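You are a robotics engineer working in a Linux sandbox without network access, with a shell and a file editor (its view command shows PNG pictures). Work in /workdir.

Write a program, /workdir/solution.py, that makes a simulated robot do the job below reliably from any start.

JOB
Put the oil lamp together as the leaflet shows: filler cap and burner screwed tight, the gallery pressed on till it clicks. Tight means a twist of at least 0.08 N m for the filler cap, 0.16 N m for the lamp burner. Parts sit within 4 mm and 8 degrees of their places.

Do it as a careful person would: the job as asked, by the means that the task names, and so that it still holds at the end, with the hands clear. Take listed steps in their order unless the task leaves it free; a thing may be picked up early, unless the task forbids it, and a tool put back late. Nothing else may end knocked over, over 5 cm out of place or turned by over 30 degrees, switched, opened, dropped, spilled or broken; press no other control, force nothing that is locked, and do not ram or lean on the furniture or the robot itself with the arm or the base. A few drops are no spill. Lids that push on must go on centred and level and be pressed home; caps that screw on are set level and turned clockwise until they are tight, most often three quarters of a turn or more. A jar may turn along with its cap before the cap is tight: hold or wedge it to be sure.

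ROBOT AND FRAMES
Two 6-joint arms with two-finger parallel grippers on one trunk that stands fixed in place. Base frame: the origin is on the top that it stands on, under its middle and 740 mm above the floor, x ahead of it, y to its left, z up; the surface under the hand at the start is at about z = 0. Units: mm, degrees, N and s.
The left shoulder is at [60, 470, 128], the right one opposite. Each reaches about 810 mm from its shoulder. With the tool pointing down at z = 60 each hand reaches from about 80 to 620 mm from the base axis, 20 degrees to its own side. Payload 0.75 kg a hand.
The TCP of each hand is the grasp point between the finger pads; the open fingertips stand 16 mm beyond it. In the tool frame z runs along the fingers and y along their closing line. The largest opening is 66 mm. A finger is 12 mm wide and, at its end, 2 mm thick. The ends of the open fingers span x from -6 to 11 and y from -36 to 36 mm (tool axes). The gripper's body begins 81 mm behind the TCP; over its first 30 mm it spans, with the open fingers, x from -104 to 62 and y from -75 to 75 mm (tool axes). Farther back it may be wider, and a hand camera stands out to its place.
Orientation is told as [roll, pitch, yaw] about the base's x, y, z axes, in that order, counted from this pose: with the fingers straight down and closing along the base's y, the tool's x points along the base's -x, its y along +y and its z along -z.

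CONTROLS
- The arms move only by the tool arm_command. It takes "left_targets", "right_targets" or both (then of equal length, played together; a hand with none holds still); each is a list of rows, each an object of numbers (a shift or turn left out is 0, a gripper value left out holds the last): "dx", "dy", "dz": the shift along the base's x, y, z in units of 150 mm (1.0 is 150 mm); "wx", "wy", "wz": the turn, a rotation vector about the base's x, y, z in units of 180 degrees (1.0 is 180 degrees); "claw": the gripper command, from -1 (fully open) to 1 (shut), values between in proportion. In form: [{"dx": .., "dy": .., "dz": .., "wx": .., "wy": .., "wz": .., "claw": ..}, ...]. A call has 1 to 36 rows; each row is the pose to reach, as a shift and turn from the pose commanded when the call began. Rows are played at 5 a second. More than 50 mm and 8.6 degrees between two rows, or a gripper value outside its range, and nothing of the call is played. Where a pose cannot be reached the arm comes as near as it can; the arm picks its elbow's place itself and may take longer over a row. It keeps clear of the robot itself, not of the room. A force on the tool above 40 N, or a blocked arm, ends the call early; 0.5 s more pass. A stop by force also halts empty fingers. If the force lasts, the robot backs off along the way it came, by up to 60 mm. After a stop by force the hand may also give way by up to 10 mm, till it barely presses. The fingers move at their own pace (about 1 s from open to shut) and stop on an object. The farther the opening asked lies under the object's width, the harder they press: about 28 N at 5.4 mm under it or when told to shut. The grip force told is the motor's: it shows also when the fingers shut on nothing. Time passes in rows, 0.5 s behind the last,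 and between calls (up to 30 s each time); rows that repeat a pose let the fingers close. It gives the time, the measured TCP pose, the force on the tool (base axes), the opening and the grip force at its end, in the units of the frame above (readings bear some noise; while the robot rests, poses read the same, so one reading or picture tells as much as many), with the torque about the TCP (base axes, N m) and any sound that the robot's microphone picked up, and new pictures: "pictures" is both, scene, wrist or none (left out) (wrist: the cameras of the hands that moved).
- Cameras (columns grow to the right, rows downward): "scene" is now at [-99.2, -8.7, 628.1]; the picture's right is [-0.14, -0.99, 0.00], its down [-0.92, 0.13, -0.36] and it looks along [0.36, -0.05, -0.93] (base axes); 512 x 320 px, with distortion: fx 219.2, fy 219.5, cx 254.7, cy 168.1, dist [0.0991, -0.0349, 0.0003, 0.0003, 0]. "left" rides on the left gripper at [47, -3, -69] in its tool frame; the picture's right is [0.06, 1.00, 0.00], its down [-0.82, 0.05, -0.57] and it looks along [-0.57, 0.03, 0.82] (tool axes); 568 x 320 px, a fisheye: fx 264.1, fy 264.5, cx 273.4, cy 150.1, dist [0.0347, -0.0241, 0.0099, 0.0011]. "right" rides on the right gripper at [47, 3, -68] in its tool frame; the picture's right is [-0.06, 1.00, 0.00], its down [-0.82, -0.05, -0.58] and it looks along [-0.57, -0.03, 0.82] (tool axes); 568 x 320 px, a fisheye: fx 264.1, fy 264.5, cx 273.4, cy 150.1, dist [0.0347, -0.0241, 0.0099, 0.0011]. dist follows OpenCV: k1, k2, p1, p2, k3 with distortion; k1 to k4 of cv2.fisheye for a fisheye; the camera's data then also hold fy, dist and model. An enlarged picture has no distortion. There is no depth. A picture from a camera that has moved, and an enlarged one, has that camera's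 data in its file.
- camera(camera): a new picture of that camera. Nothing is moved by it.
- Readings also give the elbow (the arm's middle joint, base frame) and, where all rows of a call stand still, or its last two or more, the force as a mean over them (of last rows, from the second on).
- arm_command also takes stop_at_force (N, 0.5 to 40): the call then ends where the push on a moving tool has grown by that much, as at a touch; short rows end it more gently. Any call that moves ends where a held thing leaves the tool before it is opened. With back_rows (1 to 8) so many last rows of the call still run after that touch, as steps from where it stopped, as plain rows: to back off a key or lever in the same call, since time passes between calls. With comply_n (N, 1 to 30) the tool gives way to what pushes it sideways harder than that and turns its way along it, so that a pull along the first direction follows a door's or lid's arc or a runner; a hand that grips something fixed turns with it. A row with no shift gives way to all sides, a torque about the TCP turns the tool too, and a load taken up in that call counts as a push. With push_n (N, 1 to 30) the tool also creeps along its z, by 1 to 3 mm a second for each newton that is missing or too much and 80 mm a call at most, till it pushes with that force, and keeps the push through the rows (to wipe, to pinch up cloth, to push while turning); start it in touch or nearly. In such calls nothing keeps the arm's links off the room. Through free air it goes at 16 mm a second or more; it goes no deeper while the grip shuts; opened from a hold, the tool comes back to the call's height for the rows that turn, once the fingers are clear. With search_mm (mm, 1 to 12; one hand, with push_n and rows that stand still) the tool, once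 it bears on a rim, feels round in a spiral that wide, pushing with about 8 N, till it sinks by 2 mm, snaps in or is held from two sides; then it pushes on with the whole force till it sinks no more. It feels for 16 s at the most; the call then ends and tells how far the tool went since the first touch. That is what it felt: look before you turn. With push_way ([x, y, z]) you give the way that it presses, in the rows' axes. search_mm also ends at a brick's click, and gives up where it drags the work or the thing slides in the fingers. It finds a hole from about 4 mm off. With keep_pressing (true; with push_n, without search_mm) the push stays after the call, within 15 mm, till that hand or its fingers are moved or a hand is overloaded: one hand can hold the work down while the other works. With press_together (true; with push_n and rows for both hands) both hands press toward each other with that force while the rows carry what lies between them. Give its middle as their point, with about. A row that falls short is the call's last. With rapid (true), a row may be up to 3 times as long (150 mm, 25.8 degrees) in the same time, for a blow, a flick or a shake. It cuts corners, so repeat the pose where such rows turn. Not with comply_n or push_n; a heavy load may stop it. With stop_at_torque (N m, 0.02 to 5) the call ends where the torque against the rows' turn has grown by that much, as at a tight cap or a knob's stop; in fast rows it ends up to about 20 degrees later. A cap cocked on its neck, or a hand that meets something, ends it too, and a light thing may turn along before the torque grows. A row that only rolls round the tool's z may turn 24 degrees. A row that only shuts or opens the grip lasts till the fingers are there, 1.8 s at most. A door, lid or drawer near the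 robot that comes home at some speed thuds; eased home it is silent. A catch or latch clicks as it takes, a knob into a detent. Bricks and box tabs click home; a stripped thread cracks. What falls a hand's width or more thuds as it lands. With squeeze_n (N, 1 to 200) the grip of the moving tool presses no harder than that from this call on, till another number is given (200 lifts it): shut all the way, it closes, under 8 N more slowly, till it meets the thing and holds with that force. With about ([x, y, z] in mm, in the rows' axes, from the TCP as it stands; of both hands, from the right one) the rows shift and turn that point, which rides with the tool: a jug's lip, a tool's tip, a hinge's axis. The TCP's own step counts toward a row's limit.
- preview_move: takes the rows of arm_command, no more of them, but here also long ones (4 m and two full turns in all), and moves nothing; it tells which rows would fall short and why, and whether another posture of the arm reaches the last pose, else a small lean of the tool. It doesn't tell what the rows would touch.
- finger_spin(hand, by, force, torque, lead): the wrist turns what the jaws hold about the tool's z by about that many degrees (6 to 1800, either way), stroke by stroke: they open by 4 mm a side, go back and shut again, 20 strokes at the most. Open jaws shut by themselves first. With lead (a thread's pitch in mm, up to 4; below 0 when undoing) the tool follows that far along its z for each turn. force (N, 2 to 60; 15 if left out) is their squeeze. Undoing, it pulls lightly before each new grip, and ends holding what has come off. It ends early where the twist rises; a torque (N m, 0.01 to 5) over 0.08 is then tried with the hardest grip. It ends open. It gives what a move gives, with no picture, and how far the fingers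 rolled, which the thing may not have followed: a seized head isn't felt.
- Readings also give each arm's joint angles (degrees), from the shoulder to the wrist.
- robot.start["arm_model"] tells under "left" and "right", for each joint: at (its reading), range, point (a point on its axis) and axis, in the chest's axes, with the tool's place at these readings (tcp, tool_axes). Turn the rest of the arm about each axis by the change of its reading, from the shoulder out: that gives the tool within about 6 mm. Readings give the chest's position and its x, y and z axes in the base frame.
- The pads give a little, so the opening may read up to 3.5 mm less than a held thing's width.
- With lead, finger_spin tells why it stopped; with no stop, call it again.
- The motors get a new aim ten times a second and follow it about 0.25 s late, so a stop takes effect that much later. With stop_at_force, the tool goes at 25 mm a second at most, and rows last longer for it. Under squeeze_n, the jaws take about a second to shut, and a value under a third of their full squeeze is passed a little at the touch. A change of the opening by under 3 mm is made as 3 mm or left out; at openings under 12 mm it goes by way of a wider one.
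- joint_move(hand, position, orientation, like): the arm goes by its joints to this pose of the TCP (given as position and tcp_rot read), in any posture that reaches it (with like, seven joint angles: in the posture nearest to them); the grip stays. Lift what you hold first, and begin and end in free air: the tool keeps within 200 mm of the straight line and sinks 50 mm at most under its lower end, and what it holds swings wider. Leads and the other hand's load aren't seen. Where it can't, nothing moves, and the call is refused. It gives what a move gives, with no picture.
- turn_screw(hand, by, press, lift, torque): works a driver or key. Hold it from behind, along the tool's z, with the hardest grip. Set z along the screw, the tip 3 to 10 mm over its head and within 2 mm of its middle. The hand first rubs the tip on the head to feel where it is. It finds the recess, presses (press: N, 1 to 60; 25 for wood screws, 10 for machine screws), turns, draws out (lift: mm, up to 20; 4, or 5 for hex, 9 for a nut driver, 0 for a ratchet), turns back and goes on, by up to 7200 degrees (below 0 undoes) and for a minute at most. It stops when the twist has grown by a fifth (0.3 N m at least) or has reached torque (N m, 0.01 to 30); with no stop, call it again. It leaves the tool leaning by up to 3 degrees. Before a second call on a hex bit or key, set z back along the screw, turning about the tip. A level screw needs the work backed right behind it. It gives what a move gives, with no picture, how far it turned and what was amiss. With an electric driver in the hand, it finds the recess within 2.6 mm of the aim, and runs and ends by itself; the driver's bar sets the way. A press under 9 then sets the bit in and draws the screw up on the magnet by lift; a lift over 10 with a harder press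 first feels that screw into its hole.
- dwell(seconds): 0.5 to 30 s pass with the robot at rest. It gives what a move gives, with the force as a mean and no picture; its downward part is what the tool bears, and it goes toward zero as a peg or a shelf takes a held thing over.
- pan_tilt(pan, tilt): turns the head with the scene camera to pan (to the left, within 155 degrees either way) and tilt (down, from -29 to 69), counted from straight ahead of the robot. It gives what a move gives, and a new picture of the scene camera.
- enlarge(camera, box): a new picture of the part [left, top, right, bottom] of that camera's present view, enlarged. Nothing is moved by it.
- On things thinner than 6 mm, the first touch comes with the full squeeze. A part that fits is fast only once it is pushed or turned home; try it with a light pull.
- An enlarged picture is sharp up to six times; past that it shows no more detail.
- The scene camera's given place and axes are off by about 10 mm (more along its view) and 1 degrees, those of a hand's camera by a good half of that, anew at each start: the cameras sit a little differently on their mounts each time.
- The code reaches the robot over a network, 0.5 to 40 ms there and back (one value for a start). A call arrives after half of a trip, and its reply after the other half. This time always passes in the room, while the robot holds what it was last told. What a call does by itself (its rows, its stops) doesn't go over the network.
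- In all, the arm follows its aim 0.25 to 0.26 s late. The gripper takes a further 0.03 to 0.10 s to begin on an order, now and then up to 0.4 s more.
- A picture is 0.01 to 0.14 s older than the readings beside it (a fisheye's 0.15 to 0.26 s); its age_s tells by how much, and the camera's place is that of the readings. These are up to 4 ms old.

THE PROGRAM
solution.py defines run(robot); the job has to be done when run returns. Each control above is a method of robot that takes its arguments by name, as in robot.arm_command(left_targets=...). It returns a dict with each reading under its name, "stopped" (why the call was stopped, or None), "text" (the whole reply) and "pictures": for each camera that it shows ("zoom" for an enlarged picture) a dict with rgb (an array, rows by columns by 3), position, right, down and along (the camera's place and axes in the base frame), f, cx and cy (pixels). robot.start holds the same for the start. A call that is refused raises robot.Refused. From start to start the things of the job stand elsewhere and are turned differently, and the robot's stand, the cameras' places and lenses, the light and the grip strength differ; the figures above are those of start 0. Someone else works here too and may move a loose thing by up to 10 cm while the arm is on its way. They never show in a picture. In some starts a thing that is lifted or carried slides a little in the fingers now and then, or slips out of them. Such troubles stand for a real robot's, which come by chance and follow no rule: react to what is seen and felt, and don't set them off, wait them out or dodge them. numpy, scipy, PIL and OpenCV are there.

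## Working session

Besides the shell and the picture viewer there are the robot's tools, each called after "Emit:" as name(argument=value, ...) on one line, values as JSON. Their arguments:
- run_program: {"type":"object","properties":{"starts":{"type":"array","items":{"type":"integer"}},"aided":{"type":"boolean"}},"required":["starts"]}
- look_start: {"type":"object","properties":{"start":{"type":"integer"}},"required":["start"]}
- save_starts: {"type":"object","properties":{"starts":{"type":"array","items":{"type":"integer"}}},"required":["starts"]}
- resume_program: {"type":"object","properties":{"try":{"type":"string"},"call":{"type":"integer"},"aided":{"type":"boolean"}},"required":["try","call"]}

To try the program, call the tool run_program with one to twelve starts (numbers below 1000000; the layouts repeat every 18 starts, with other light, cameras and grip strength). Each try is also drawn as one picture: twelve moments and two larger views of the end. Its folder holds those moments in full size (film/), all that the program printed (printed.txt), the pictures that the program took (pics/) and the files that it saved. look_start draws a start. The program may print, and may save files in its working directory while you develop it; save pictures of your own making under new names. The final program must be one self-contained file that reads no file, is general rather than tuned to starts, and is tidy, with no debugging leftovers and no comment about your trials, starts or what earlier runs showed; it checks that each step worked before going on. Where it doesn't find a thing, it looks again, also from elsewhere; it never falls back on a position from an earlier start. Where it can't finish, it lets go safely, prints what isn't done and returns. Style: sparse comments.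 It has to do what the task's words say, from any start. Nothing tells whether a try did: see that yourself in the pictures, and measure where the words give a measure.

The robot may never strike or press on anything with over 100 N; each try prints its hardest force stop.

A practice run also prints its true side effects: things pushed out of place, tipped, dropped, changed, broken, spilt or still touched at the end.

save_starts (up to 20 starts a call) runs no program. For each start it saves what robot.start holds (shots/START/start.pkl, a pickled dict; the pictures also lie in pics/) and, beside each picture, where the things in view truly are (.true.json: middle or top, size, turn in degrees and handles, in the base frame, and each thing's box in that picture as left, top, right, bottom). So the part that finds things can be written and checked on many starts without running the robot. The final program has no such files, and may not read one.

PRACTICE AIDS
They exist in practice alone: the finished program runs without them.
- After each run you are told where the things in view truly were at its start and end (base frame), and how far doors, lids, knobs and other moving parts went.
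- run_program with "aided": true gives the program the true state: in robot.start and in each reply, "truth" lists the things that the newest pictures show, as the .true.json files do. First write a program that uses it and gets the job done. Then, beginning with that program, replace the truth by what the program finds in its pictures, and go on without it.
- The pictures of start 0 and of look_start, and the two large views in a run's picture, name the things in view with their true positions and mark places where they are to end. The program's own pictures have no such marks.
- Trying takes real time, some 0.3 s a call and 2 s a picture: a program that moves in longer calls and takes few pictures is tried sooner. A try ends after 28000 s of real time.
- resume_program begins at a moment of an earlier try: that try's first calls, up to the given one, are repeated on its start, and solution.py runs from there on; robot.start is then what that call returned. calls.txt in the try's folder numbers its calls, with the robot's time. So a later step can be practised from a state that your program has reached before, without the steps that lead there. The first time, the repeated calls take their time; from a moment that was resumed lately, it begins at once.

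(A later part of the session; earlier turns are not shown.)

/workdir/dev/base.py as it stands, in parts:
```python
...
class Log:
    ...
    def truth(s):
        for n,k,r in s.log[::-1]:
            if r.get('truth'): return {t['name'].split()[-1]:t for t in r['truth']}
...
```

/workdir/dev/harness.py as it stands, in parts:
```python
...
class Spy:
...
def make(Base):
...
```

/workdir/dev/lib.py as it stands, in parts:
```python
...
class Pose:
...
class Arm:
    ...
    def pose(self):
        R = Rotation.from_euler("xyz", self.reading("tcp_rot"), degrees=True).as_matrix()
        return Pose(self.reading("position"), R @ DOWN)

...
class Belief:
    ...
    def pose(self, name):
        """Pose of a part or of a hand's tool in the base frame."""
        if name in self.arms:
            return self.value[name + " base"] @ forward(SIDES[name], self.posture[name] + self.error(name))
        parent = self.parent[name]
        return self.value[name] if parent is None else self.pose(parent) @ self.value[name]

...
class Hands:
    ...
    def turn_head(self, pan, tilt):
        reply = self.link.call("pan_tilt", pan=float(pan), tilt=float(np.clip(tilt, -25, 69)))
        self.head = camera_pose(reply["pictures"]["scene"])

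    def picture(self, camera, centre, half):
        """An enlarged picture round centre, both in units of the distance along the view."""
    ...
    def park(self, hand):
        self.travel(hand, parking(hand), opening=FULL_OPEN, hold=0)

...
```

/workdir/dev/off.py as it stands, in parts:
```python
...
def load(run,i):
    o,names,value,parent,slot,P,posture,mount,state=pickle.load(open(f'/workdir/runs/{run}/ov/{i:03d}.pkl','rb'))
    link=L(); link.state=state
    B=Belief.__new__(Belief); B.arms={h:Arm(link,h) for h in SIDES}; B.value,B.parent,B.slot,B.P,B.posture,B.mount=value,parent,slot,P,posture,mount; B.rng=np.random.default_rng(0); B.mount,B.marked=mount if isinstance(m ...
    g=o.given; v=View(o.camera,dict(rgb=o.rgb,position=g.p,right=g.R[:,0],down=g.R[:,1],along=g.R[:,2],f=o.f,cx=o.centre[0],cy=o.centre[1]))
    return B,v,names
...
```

View /workdir/pics/a.png

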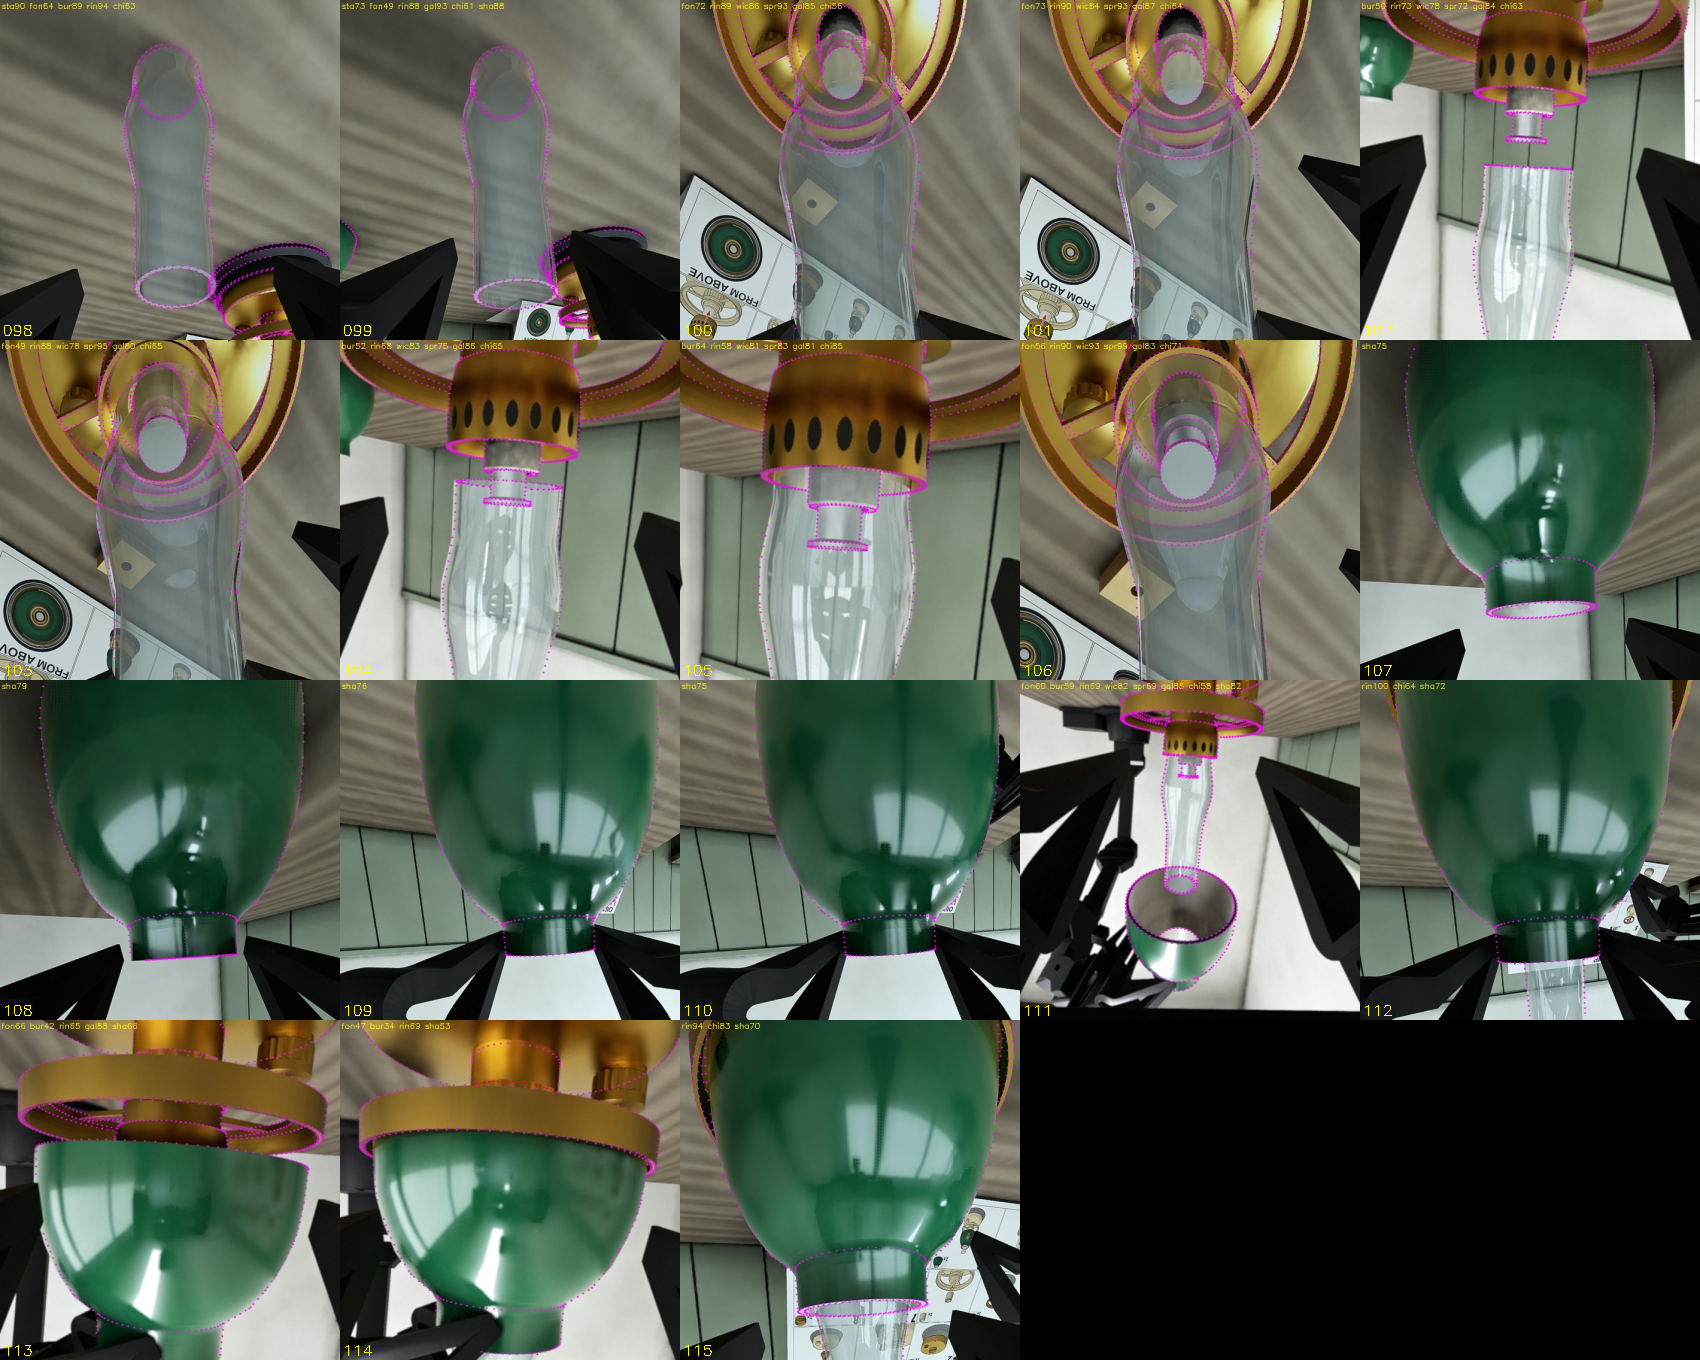

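View /workdir/pics/leaf.png

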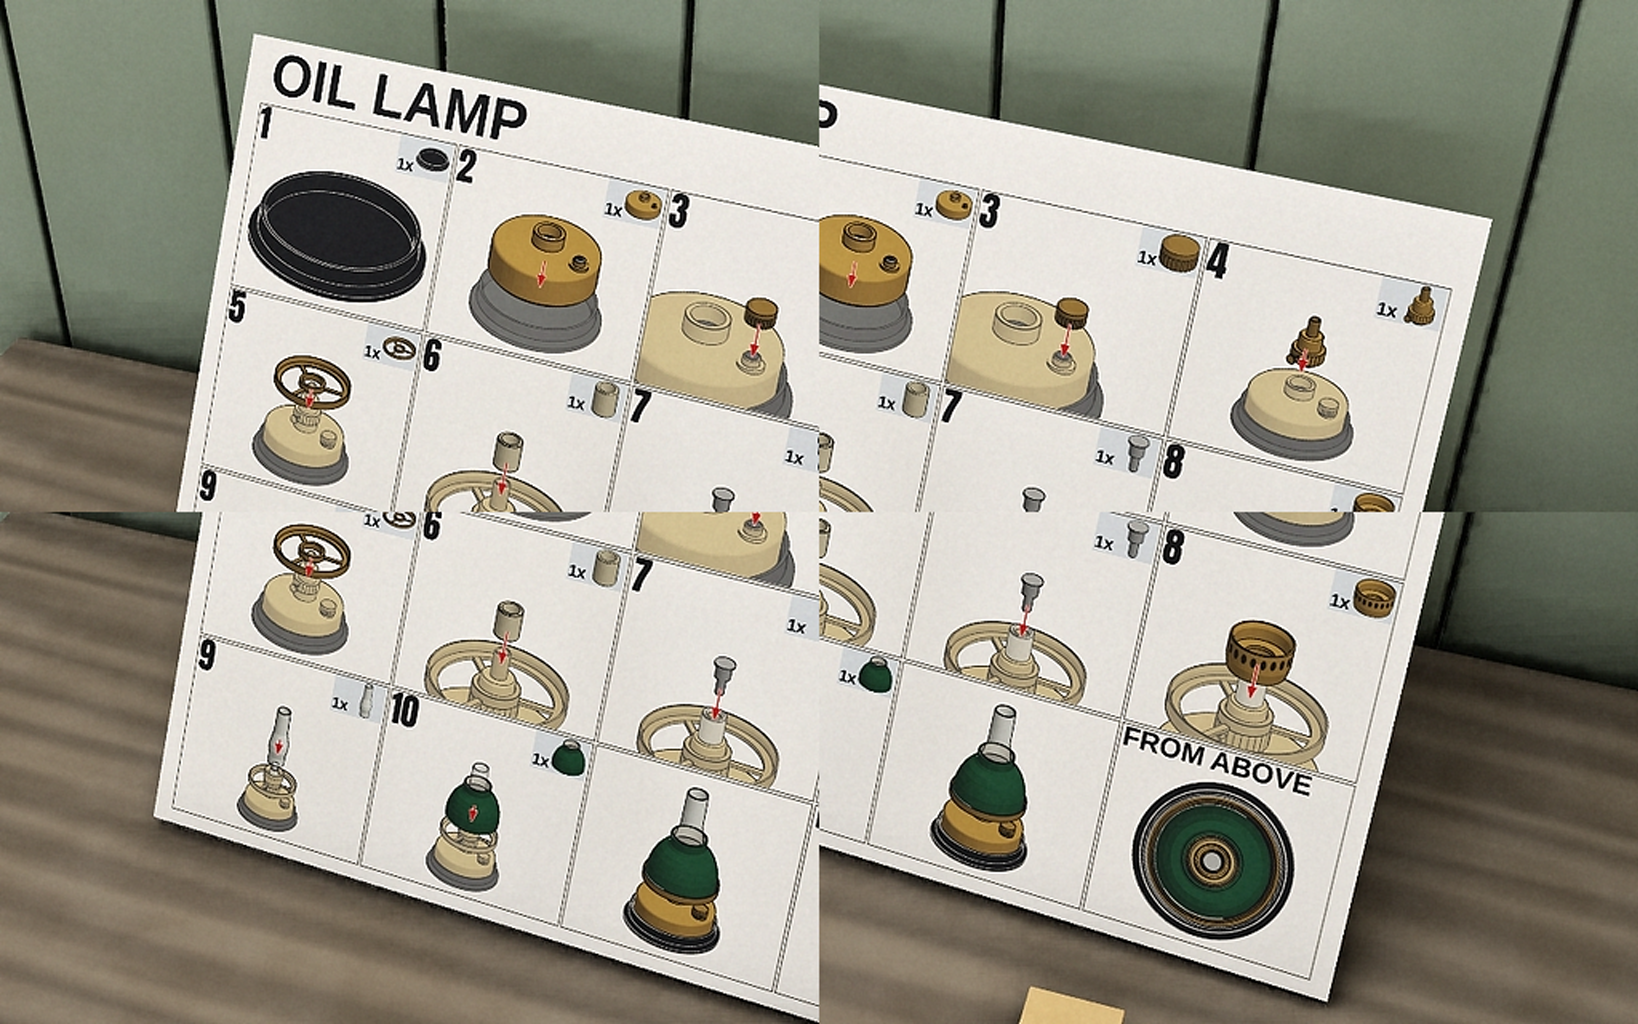

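```bash
cd /workdir && python3 - <<'E'
import pickle,numpy as np,cv2
ims=[]
for i in range(18):
    s=pickle.load(open(f'shots/{i}/start.pkl','rb'))
    print(i,s['left_position'],s['left_tcp_rot'],s['right_position'],s['right_tcp_rot'],s['head pan, tilt'],np.round(s['pictures']['scene']['position']),round(s['pictures']['scene']['f']), s['left_opening'])
    ims.append(s['pictures']['scene']['rgb'][...,::-1])
cv2.imwrite('pics/a.png',np.vstack([np.hstack(ims[j:j+3]) for j in range(0,18,3)]))
E
```

```text
0 [352.5, 38.9, 209.4] [0.7, 0.5, -0.1] [278.7, -218.8, 326.8] [-0.5, 0.4, 0.1] [-8.2, 68.8] [-99.  -9. 628.] 219 66.0
1 [310.6, 169.4, 253.3] [0.5, 0.5, -0.2] [336.8, -110.2, 211.6] [-0.6, 0.4, 0.0] [3.9, 71.7] [-103.    4.  625.] 197 65.9
2 [291.3, 201.8, 282.5] [0.5, 0.3, -0.1] [332.1, -122.8, 211.2] [-0.7, 0.3, 0.0] [1.6, 69.4] [-100.    2.  628.] 253 66.0
3 [316.4, 160.4, 268.3] [0.6, 0.4, -0.1] [376.1, -181.2, 212.7] [-0.4, 0.5, 0.1] [3.4, 50.4] [-74.   5. 652.] 207 66.1
4 [345.9, 76.8, 211.0] [0.7, 0.5, 0.0] [289.7, -204.3, 300.3] [-0.5, 0.3, 0.0] [-4.9, 58.9] [-85.  -6. 640.] 260 66.0
5 [331.7, 124.8, 246.5] [0.6, 0.4, -0.1] [362.7, -208.1, 212.8] [-0.4, 0.3, 0.1] [-1.2, 57.8] [-83.  -2. 641.] 263 66.0
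6 [381.8, 171.9, 210.8] [0.6, 0.5, -0.1] [342.4, -88.5, 210.3] [-0.6, 0.4, 0.1] [-8.8, 56.7] [-82. -12. 643.] 244 66.1
7 [307.5, 176.2, 286.6] [0.5, 0.4, 0.0] [346.6, -73.1, 210.5] [-0.6, 0.5, 0.1] [1.2, 57.8] [-83.   2. 641.] 261 66.0
8 [303.6, 183.3, 257.8] [0.5, 0.3, 0.0] [342.8, -86.7, 210.4] [-0.5, 0.4, 0.1] [11.7, 57.0] [-83.  16. 642.] 195 65.9
9 [306.2, 178.8, 264.8] [0.4, 0.4, -0.1] [281.2, -71.8, 273.0] [-0.6, 0.3, 0.0] [11.4, 52.6] [-78.  16. 649.] 204 65.9
10 [333.6, 120.9, 265.0] [0.6, 0.4, 0.0] [342.6, -240.5, 256.5] [-0.4, 0.4, 0.0] [-9.7, 60.3] [-87. -12. 638.] 239 65.9
11 [352.5, 40.2, 209.5] [0.7, 0.5, 0.0] [371.5, -314.0, 236.4] [-0.3, 0.4, 0.1] [-14.3, 59.1] [-85. -19. 636.] 267 65.9
12 [345.4, 80.6, 210.5] [0.6, 0.4, 0.0] [325.4, -140.9, 212.2] [-0.5, 0.3, 0.1] [-5.6, 53.7] [-78.  -8. 647.] 254 66.0
13 [326.2, 138.7, 250.7] [0.7, 0.3, 0.0] [383.0, -167.4, 210.9] [-0.4, 0.6, 0.0] [-1.2, 56.0] [-81.  -2. 644.] 213 66.0
14 [341.3, 95.6, 256.1] [0.6, 0.4, -0.1] [301.7, -186.1, 272.8] [-0.4, 0.3, 0.1] [10.0, 57.1] [-83.  14. 642.] 245 66.0
15 [349.1, 63.2, 210.7] [0.6, 0.4, 0.0] [303.4, -287.9, 302.8] [-0.3, 0.5, 0.1] [-12.9, 57.4] [-84. -17. 642.] 207 66.0
16 [353.6, 26.2, 210.5] [0.7, 0.5, -0.1] [351.1, -271.6, 213.8] [-0.4, 0.4, 0.1] [3.3, 64.5] [-92.   4. 633.] 264 66.1
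17 [320.5, 268.8, 246.1] [0.4, 0.4, 0.0] [349.0, -61.3, 210.2] [-0.6, 0.4, 0.1] [22.5, 55.4] [-86.  31. 645.] 196 66.0
```

View /workdir/pics/a.png

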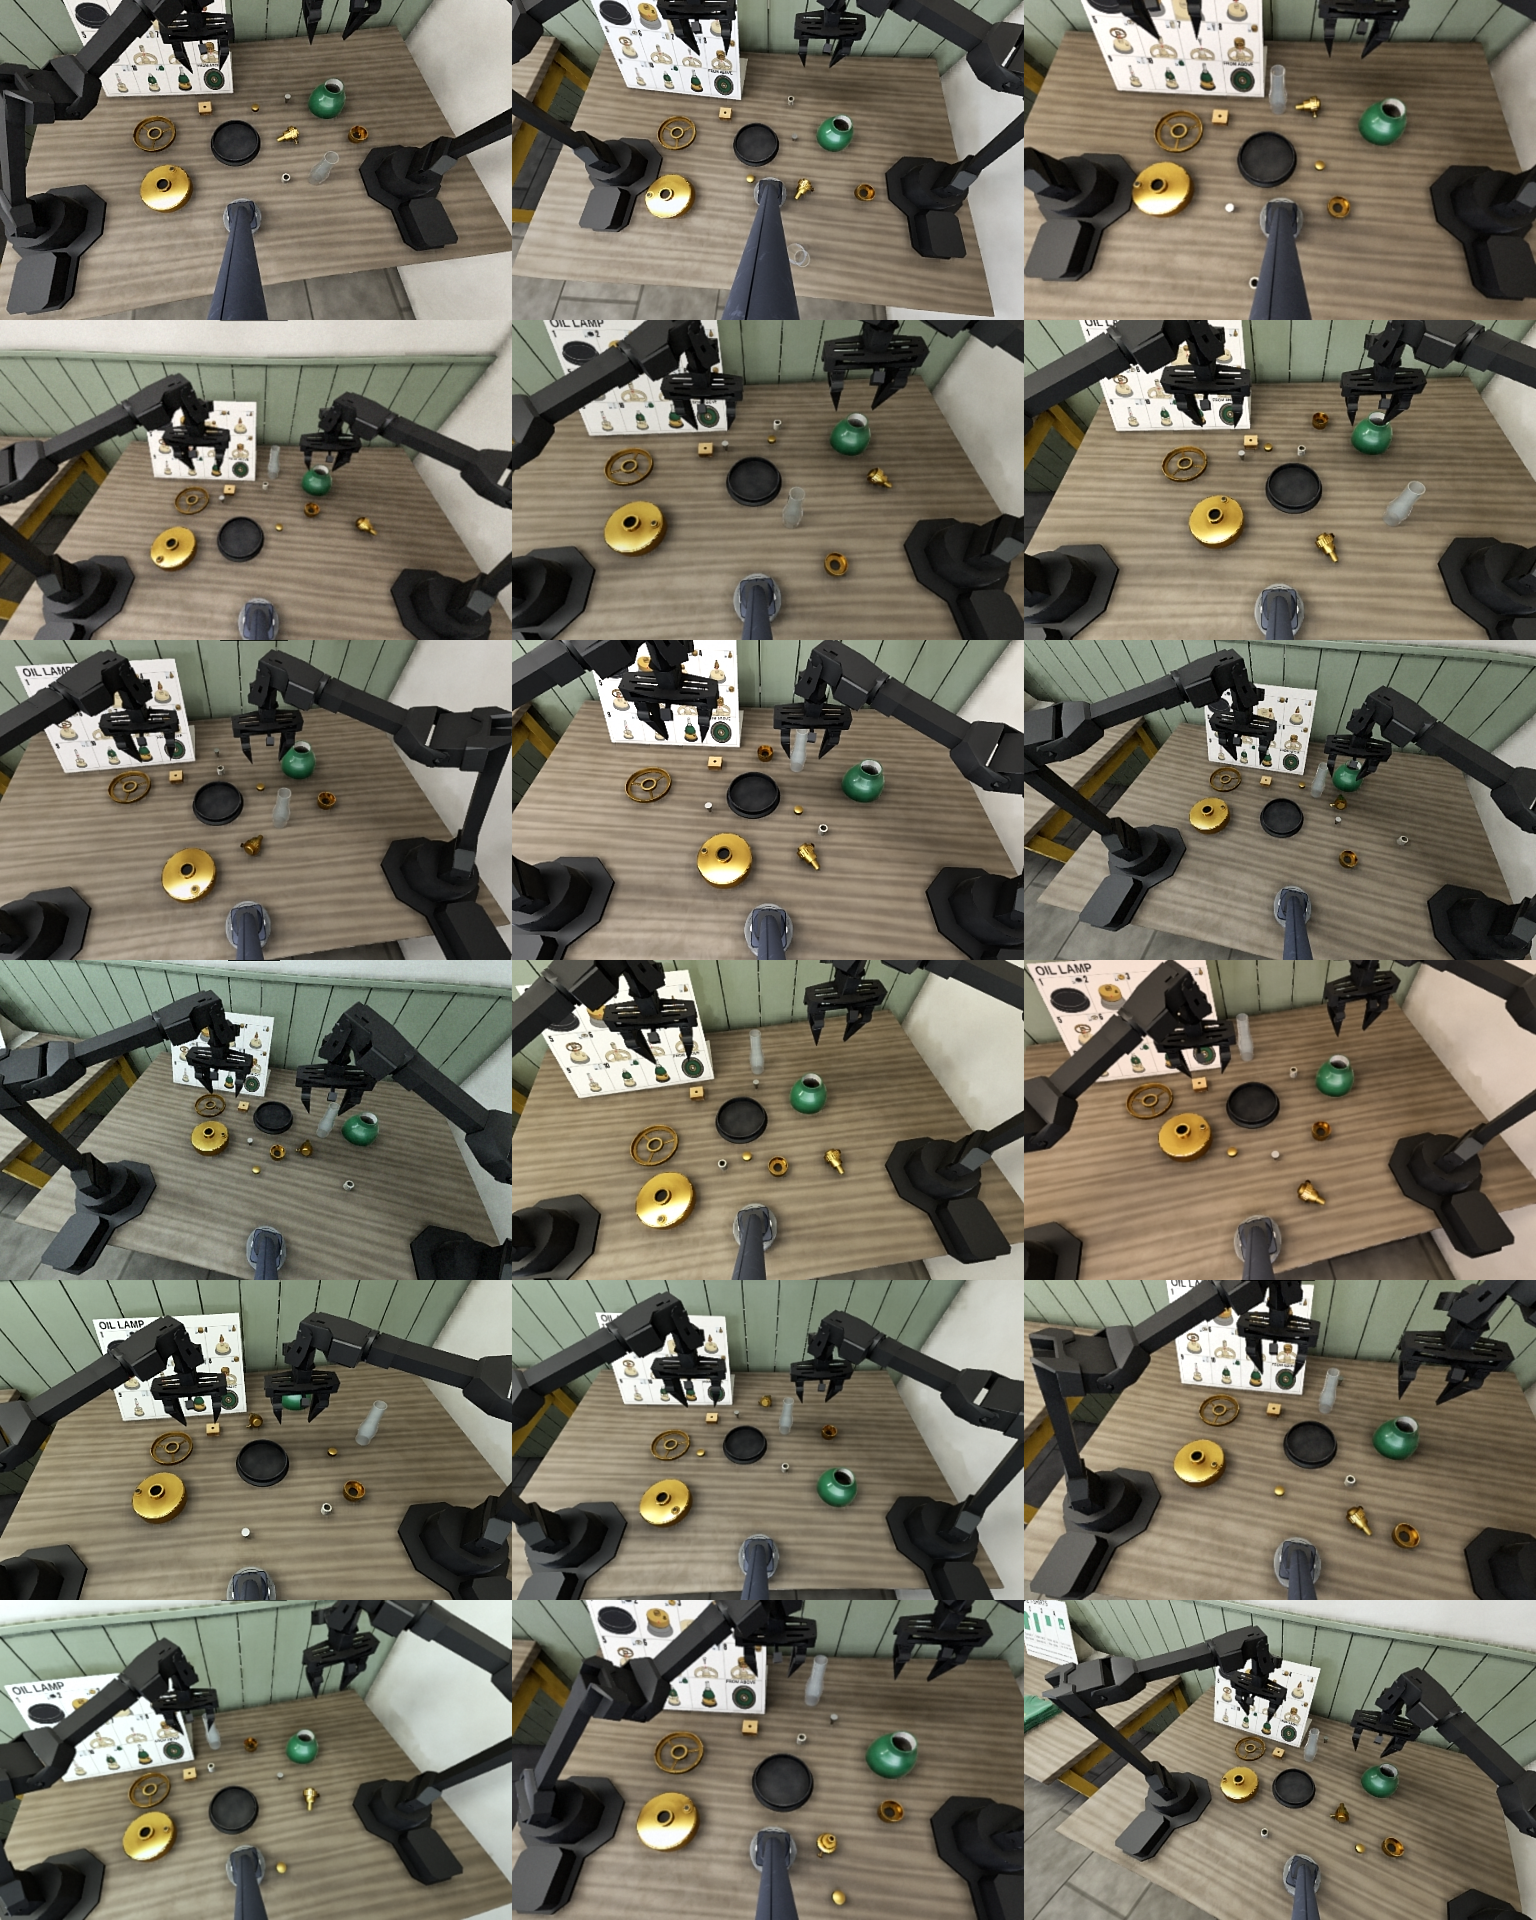

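```bash
cd /workdir && cat > solution.py <<'E'
import sys; sys.path.insert(0,'/workdir/dev')
from steps import *
def run(robot):
    J=make(Fitting)(Spy(robot))
    J.room.furniture=[(Pose((300,0,80)),np.array([600,420,80])),(Pose((650,200,130)),np.array([150,300,135]))]
    for h in sorted(SIDES,key=lambda h:-J.pose(h).p[2]): J.park(h)
    out={}
    def tiles(us,vs):
        r=[]
        for v in vs:
            for u in us:
                w=J.picture('scene',(u,v),0.39); r.append(dict(rgb=w.rgb,position=w.given.p,right=w.given.R[:,0],down=w.given.R[:,1],along=w.given.R[:,2],f=w.f,cx=w.centre[0],cy=w.centre[1]))
        return r
    J.turn_head(0,69); out[0]=tiles((-.37,.37),(-.5,-.05,.4))
    if J.link.robot.truth['stand']['centre'][0]<200:
        for pan in (-75,75):
            J.turn_head(pan,69); out[pan]=tiles((-.37,.37),(-.05,.4))
    pickle.dump((out,J.link.robot.truth,J.link.state),open('tiles.pkl','wb'))
    print(J.head.p)
E
```

```text
(no output)
```

Emit:
run_program(starts=[18,19,20,21,22,23,24,25,26], aided=true)

```text
start 18: the program ran to its end; ended at 7 s after 9 calls; force stops 0; side effects: none; picture: runs/036_start18/film.png
truly, at the start (base frame, mm): iron lamp stand middle [244.0, -6.0, 13.0], turned -98.0 degrees; brass lamp font middle [114.0, 200.0, 30.0], turned -25.0 degrees; shade ring middle [308.0, 244.0, 6.0], turned -100.0 degrees; round wick middle [99.0, -141.0, 13.0], turned -26.0 degrees; flame spreader middle [379.0, -199.0, 16.0], turned 174.0 degrees; glass chimney middle [92.0, -231.0, 75.0], turned -21.0 degrees; green lamp shade middle [352.0, -330.0, 44.0], turned 121.0 degrees; filler cap middle [367.0, -88.0, 8.0], turned 21.0 degrees; lamp burner middle [235.0, -176.0, 14.0], turned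 160.0 degrees; chimney gallery middle [212.0, -393.0, 14.0], turned -97.0 degrees; drilled block middle [383.0, 80.0, 10.0], turned -90.0 degrees; oil lamp leaflet middle [554.0, 183.0, 133.0], turned -94.0 degrees
truly, at the end (base frame, mm): iron lamp stand middle [244.0, -6.0, 13.0], turned -98.0 degrees; brass lamp font middle [114.0, 200.0, 30.0], turned -25.0 degrees; shade ring middle [308.0, 244.0, 6.0], turned -100.0 degrees; round wick middle [99.0, -141.0, 13.0], turned -26.0 degrees; flame spreader middle [379.0, -199.0, 16.0], turned 174.0 degrees; glass chimney middle [92.0, -231.0, 75.0], turned -21.0 degrees; green lamp shade middle [352.0, -330.0, 44.0], turned 121.0 degrees; filler cap middle [367.0, -88.0, 8.0], turned 21.0 degrees; lamp burner middle [235.0, -176.0, 14.0], turned 160.0 degrees; chimney gallery middle [212.0, -393.0, 14.0], turned -97.0 degrees
[-98.7   0.  628.1]

start 19: the program ran to its end; ended at 12 s after 19 calls; force stops 0; side effects: none; picture: runs/036_start19/film.png
truly, at the start (base frame, mm): iron lamp stand middle [175.0, 60.0, 13.0], turned -88.0 degrees; brass lamp font middle [-26.0, 303.0, 30.0], turned 95.0 degrees; shade ring middle [196.0, 338.0, 6.0], turned -83.0 degrees; round wick middle [354.0, -52.0, 13.0], turned -55.0 degrees; flame spreader middle [202.0, -69.0, 16.0], turned 84.0 degrees; glass chimney middle [-159.0, -80.0, 75.0], turned 72.0 degrees; green lamp shade middle [227.0, -208.0, 44.0], turned 96.0 degrees; filler cap middle [49.0, 68.0, 8.0], turned -126.0 degrees; lamp burner middle [22.0, -105.0, 14.0], turned -152.0 degrees; chimney gallery middle [30.0, -291.0, 14.0], turned -161.0 degrees; drilled block middle [283.0, 180.0, 10.0], turned -90.0 degrees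; oil lamp leaflet middle [456.0, 340.0, 133.0], turned -92.0 degrees
truly, at the end (base frame, mm): iron lamp stand middle [175.0, 60.0, 13.0], turned -88.0 degrees; brass lamp font middle [-26.0, 303.0, 30.0], turned 95.0 degrees; shade ring middle [196.0, 338.0, 6.0], turned -83.0 degrees; round wick middle [354.0, -52.0, 13.0], turned -55.0 degrees; flame spreader middle [202.0, -69.0, 16.0], turned 84.0 degrees; glass chimney middle [-159.0, -80.0, 75.0], turned 72.0 degrees; green lamp shade middle [227.0, -208.0, 44.0], turned 96.0 degrees; filler cap middle [49.0, 68.0, 8.0], turned -126.0 degrees; lamp burner middle [22.0, -105.0, 14.0], turned -152.0 degrees; chimney gallery middle [30.0, -291.0, 14.0], turned -161.0 degrees; oil lamp leaflet middle [456.0, 340.0, 133.0], turned -92.0 degrees; drilled block middle [283.0, 180.0, 10.0], turned -90.0 degrees
[-144.    59.3  628.1]

start 20: the program ran to its end; ended at 12 s after 19 calls; force stops 0; side effects: none; picture: runs/036_start20/film.png
truly, at the start (base frame, mm): iron lamp stand middle [166.0, 43.0, 13.0], turned -88.0 degrees; brass lamp font middle [68.0, 289.0, 30.0], turned 86.0 degrees; shade ring middle [238.0, 289.0, 6.0], turned -92.0 degrees; round wick middle [-133.0, 53.0, 13.0], turned -58.0 degrees; flame spreader middle [25.0, 124.0, 16.0], turned -21.0 degrees; glass chimney middle [328.0, 20.0, 75.0], turned -177.0 degrees; green lamp shade middle [275.0, -266.0, 44.0], turned 145.0 degrees; filler cap middle [150.0, -97.0, 8.0], turned 52.0 degrees; lamp burner middle [323.0, -67.0, 14.0], turned 148.0 degrees; chimney gallery middle [38.0, -137.0, 14.0], turned -170.0 degrees; oil lamp leaflet middle [460.0, 273.0, 133.0], turned -90.0 degrees; drilled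 block middle [283.0, 180.0, 10.0], turned -90.0 degrees
truly, at the end (base frame, mm): iron lamp stand middle [166.0, 43.0, 13.0], turned -88.0 degrees; brass lamp font middle [68.0, 289.0, 30.0], turned 86.0 degrees; shade ring middle [238.0, 289.0, 6.0], turned -92.0 degrees; round wick middle [-133.0, 53.0, 13.0], turned -58.0 degrees; flame spreader middle [25.0, 124.0, 16.0], turned -21.0 degrees; glass chimney middle [328.0, 20.0, 75.0], turned -177.0 degrees; green lamp shade middle [275.0, -266.0, 44.0], turned 145.0 degrees; filler cap middle [150.0, -97.0, 8.0], turned 52.0 degrees; lamp burner middle [323.0, -67.0, 14.0], turned 148.0 degrees; chimney gallery middle [38.0, -137.0, 14.0], turned -170.0 degrees; oil lamp leaflet middle [460.0, 273.0, 133.0], turned -90.0 degrees; drilled block middle [283.0, 180.0, 10.0], turned -90.0 degrees
[-144.1   59.3  628.1]

start 21: the program ran to its end; ended at 7 s after 9 calls; force stops 0; side effects: none; picture: runs/036_start21/film.png
truly, at the start (base frame, mm): iron lamp stand middle [234.0, 68.0, 13.0], turned -10.0 degrees; brass lamp font middle [185.0, 272.0, 30.0], turned 152.0 degrees; shade ring middle [384.0, 269.0, 6.0], turned -98.0 degrees; round wick middle [462.0, -13.0, 13.0], turned 112.0 degrees; flame spreader middle [380.0, 152.0, 16.0], turned -176.0 degrees; glass chimney middle [531.0, -45.0, 75.0], turned -143.0 degrees; green lamp shade middle [485.0, -220.0, 44.0], turned 176.0 degrees; filler cap middle [279.0, -64.0, 8.0], turned 146.0 degrees; lamp burner middle [296.0, -360.0, 14.0], turned -66.0 degrees; chimney gallery middle [350.0, -182.0, 14.0], turned 56.0 degrees; drilled block middle [433.0, 130.0, 10.0], turned -90.0 degrees; oil lamp leaflet middle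 [593.0, 242.0, 133.0], turned -90.0 degrees
truly, at the end (base frame, mm): iron lamp stand middle [234.0, 68.0, 13.0], turned -10.0 degrees; brass lamp font middle [185.0, 272.0, 30.0], turned 152.0 degrees; shade ring middle [384.0, 269.0, 6.0], turned -98.0 degrees; round wick middle [462.0, -13.0, 13.0], turned 112.0 degrees; flame spreader middle [380.0, 152.0, 16.0], turned -176.0 degrees; glass chimney middle [531.0, -45.0, 75.0], turned -143.0 degrees; green lamp shade middle [485.0, -220.0, 44.0], turned 176.0 degrees; filler cap middle [279.0, -64.0, 8.0], turned 146.0 degrees; lamp burner middle [296.0, -360.0, 14.0], turned -66.0 degrees; chimney gallery middle [350.0, -182.0, 14.0], turned 56.0 degrees
[-98.6   0.  628.1]

start 22: the program ran to its end; ended at 7 s after 9 calls; force stops 0; side effects: none; picture: runs/036_start22/film.png
truly, at the start (base frame, mm): iron lamp stand middle [315.0, -9.0, 13.0], turned -2.0 degrees; brass lamp font middle [190.0, 286.0, 30.0], turned -93.0 degrees; shade ring middle [390.0, 345.0, 6.0], turned -162.0 degrees; round wick middle [518.0, -97.0, 13.0], turned -116.0 degrees; flame spreader middle [437.0, 70.0, 16.0], turned 85.0 degrees; glass chimney middle [185.0, -99.0, 75.0], turned 0.0 degrees; green lamp shade middle [445.0, -316.0, 44.0], turned 104.0 degrees; filler cap middle [464.0, -74.0, 8.0], turned 97.0 degrees; lamp burner middle [292.0, -366.0, 14.0], turned -66.0 degrees; chimney gallery middle [62.0, -187.0, 14.0], turned 177.0 degrees; drilled block middle [433.0, 130.0, 10.0], turned -90.0 degrees; oil lamp leaflet middle [611.0, 270.0, 133.0], turned -90.0 degrees
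truly, at the end (base frame, mm): iron lamp stand middle [315.0, -9.0, 13.0], turned -2.0 degrees; brass lamp font middle [190.0, 286.0, 30.0], turned -93.0 degrees; shade ring middle [390.0, 345.0, 6.0], turned -162.0 degrees; round wick middle [518.0, -97.0, 13.0], turned -116.0 degrees; flame spreader middle [437.0, 70.0, 16.0], turned 85.0 degrees; glass chimney middle [185.0, -99.0, 75.0], turned 0.0 degrees; green lamp shade middle [445.0, -316.0, 44.0], turned 104.0 degrees; filler cap middle [464.0, -74.0, 8.0], turned 97.0 degrees; lamp burner middle [292.0, -366.0, 14.0], turned -66.0 degrees; chimney gallery middle [62.0, -187.0, 14.0], turned 177.0 degrees
[-98.6  -0.1 628.1]

start 23: the program ran to its end; ended at 7 s after 9 calls; force stops 0; side effects: none; picture: runs/036_start23/film.png
truly, at the start (base frame, mm): iron lamp stand middle [316.0, -46.0, 13.0], turned -89.0 degrees; brass lamp font middle [209.0, 153.0, 30.0], turned -19.0 degrees; shade ring middle [406.0, 272.0, 6.0], turned -10.0 degrees; round wick middle [441.0, -75.0, 13.0], turned -97.0 degrees; flame spreader middle [421.0, 104.0, 16.0], turned 43.0 degrees; glass chimney middle [218.0, -294.0, 75.0], turned 44.0 degrees; green lamp shade middle [490.0, -294.0, 44.0], turned 20.0 degrees; filler cap middle [463.0, 26.0, 8.0], turned 37.0 degrees; lamp burner middle [140.0, -124.0, 14.0], turned -91.0 degrees; chimney gallery middle [566.0, -143.0, 14.0], turned -123.0 degrees; drilled block middle [483.0, 80.0, 10.0], turned -90.0 degrees; oil lamp leaflet middle [641.0, 299.0, 133.0], turned -89.0 degrees
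truly, at the end (base frame, mm): iron lamp stand middle [316.0, -46.0, 13.0], turned -89.0 degrees; brass lamp font middle [209.0, 153.0, 30.0], turned -19.0 degrees; shade ring middle [406.0, 272.0, 6.0], turned -10.0 degrees; round wick middle [441.0, -75.0, 13.0], turned -97.0 degrees; flame spreader middle [421.0, 104.0, 16.0], turned 43.0 degrees; glass chimney middle [218.0, -294.0, 75.0], turned 44.0 degrees; green lamp shade middle [490.0, -294.0, 44.0], turned 20.0 degrees; filler cap middle [463.0, 26.0, 8.0], turned 37.0 degrees; lamp burner middle [140.0, -124.0, 14.0], turned -91.0 degrees; chimney gallery middle [566.0, -143.0, 14.0], turned -123.0 degrees
[-98.7  -0.  628. ]

start 24: the program ran to its end; ended at 7 s after 9 calls; force stops 0; side effects: none; picture: runs/036_start24/film.png
truly, at the start (base frame, mm): iron lamp stand middle [363.0, 50.0, 13.0], turned -90.0 degrees; brass lamp font middle [140.0, 133.0, 30.0], turned -160.0 degrees; shade ring middle [466.0, 326.0, 6.0], turned -101.0 degrees; round wick middle [490.0, 31.0, 13.0], turned 174.0 degrees; flame spreader middle [568.0, 39.0, 16.0], turned 11.0 degrees; glass chimney middle [268.0, -129.0, 75.0], turned -107.0 degrees; green lamp shade middle [482.0, -237.0, 44.0], turned -154.0 degrees; filler cap middle [404.0, -92.0, 8.0], turned 34.0 degrees; lamp burner middle [206.0, -40.0, 14.0], turned 17.0 degrees; chimney gallery middle [315.0, -284.0, 14.0], turned 172.0 degrees; drilled block middle [483.0, 180.0, 10.0], turned -90.0 degrees; oil lamp leaflet middle [652.0, 328.0, 133.0], turned -90.0 degrees
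truly, at the end (base frame, mm): iron lamp stand middle [363.0, 50.0, 13.0], turned -90.0 degrees; brass lamp font middle [140.0, 133.0, 30.0], turned -160.0 degrees; shade ring middle [466.0, 326.0, 6.0], turned -101.0 degrees; round wick middle [490.0, 31.0, 13.0], turned 174.0 degrees; flame spreader middle [568.0, 39.0, 16.0], turned 11.0 degrees; glass chimney middle [268.0, -129.0, 75.0], turned -107.0 degrees; green lamp shade middle [482.0, -237.0, 44.0], turned -154.0 degrees; filler cap middle [404.0, -92.0, 8.0], turned 34.0 degrees; lamp burner middle [206.0, -40.0, 14.0], turned 17.0 degrees; chimney gallery middle [315.0, -284.0, 14.0], turned 172.0 degrees
[-98.7  -0.  628. ]

start 25: the program ran to its end; ended at 7 s after 9 calls; force stops 0; side effects: none; picture: runs/036_start25/film.png
truly, at the start (base frame, mm): iron lamp stand middle [368.0, 53.0, 13.0], turned -91.0 degrees; brass lamp font middle [156.0, 111.0, 30.0], turned 78.0 degrees; shade ring middle [394.0, 367.0, 6.0], turned 173.0 degrees; round wick middle [251.0, -141.0, 13.0], turned 10.0 degrees; flame spreader middle [308.0, 174.0, 16.0], turned -96.0 degrees; glass chimney middle [486.0, -80.0, 75.0], turned 97.0 degrees; green lamp shade middle [412.0, -274.0, 44.0], turned -15.0 degrees; filler cap middle [316.0, -79.0, 8.0], turned 13.0 degrees; lamp burner middle [176.0, -105.0, 14.0], turned -83.0 degrees; chimney gallery middle [528.0, 22.0, 14.0], turned 38.0 degrees; drilled block middle [483.0, 180.0, 10.0], turned -90.0 degrees; oil lamp leaflet middle [662.0, 320.0, 133.0], turned -90.0 degrees
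truly, at the end (base frame, mm): iron lamp stand middle [368.0, 53.0, 13.0], turned -91.0 degrees; brass lamp font middle [156.0, 111.0, 30.0], turned 78.0 degrees; shade ring middle [394.0, 367.0, 6.0], turned 173.0 degrees; round wick middle [251.0, -141.0, 13.0], turned 10.0 degrees; flame spreader middle [308.0, 174.0, 16.0], turned -96.0 degrees; glass chimney middle [486.0, -80.0, 75.0], turned 97.0 degrees; green lamp shade middle [412.0, -274.0, 44.0], turned -15.0 degrees; filler cap middle [316.0, -79.0, 8.0], turned 13.0 degrees; lamp burner middle [176.0, -105.0, 14.0], turned -83.0 degrees; chimney gallery middle [528.0, 22.0, 14.0], turned 38.0 degrees
[-98.6   0.1 628.1]

start 26: the program ran to its end; ended at 7 s after 9 calls; force stops 0; side effects: none; picture: runs/036_start26/film.png
truly, at the start (base frame, mm): iron lamp stand middle [282.0, 84.0, 13.0], turned -104.0 degrees; brass lamp font middle [229.0, 334.0, 30.0], turned -58.0 degrees; shade ring middle [413.0, 348.0, 6.0], turned -94.0 degrees; round wick middle [274.0, -322.0, 13.0], turned -137.0 degrees; flame spreader middle [300.0, -112.0, 16.0], turned -65.0 degrees; glass chimney middle [422.0, -28.0, 75.0], turned 95.0 degrees; green lamp shade middle [514.0, -144.0, 44.0], turned 80.0 degrees; filler cap middle [446.0, 33.0, 8.0], turned -125.0 degrees; lamp burner middle [392.0, -114.0, 14.0], turned 56.0 degrees; chimney gallery middle [169.0, -150.0, 14.0], turned -39.0 degrees; drilled block middle [433.0, 180.0, 10.0], turned -90.0 degrees; oil lamp leaflet middle [599.0, 248.0, 133.0], turned -89.0 degrees
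truly, at the end (base frame, mm): iron lamp stand middle [282.0, 84.0, 13.0], turned -104.0 degrees; brass lamp font middle [229.0, 334.0, 30.0], turned -58.0 degrees; shade ring middle [413.0, 348.0, 6.0], turned -94.0 degrees; round wick middle [274.0, -322.0, 13.0], turned -137.0 degrees; flame spreader middle [300.0, -112.0, 16.0], turned -65.0 degrees; glass chimney middle [422.0, -28.0, 75.0], turned 95.0 degrees; green lamp shade middle [514.0, -144.0, 44.0], turned 80.0 degrees; filler cap middle [446.0, 33.0, 8.0], turned -125.0 degrees; lamp burner middle [392.0, -114.0, 14.0], turned 56.0 degrees; chimney gallery middle [169.0, -150.0, 14.0], turned -39.0 degrees; drilled block middle [433.0, 180.0, 10.0], turned -90.0 degrees
[-98.7  -0.  628.1]
```

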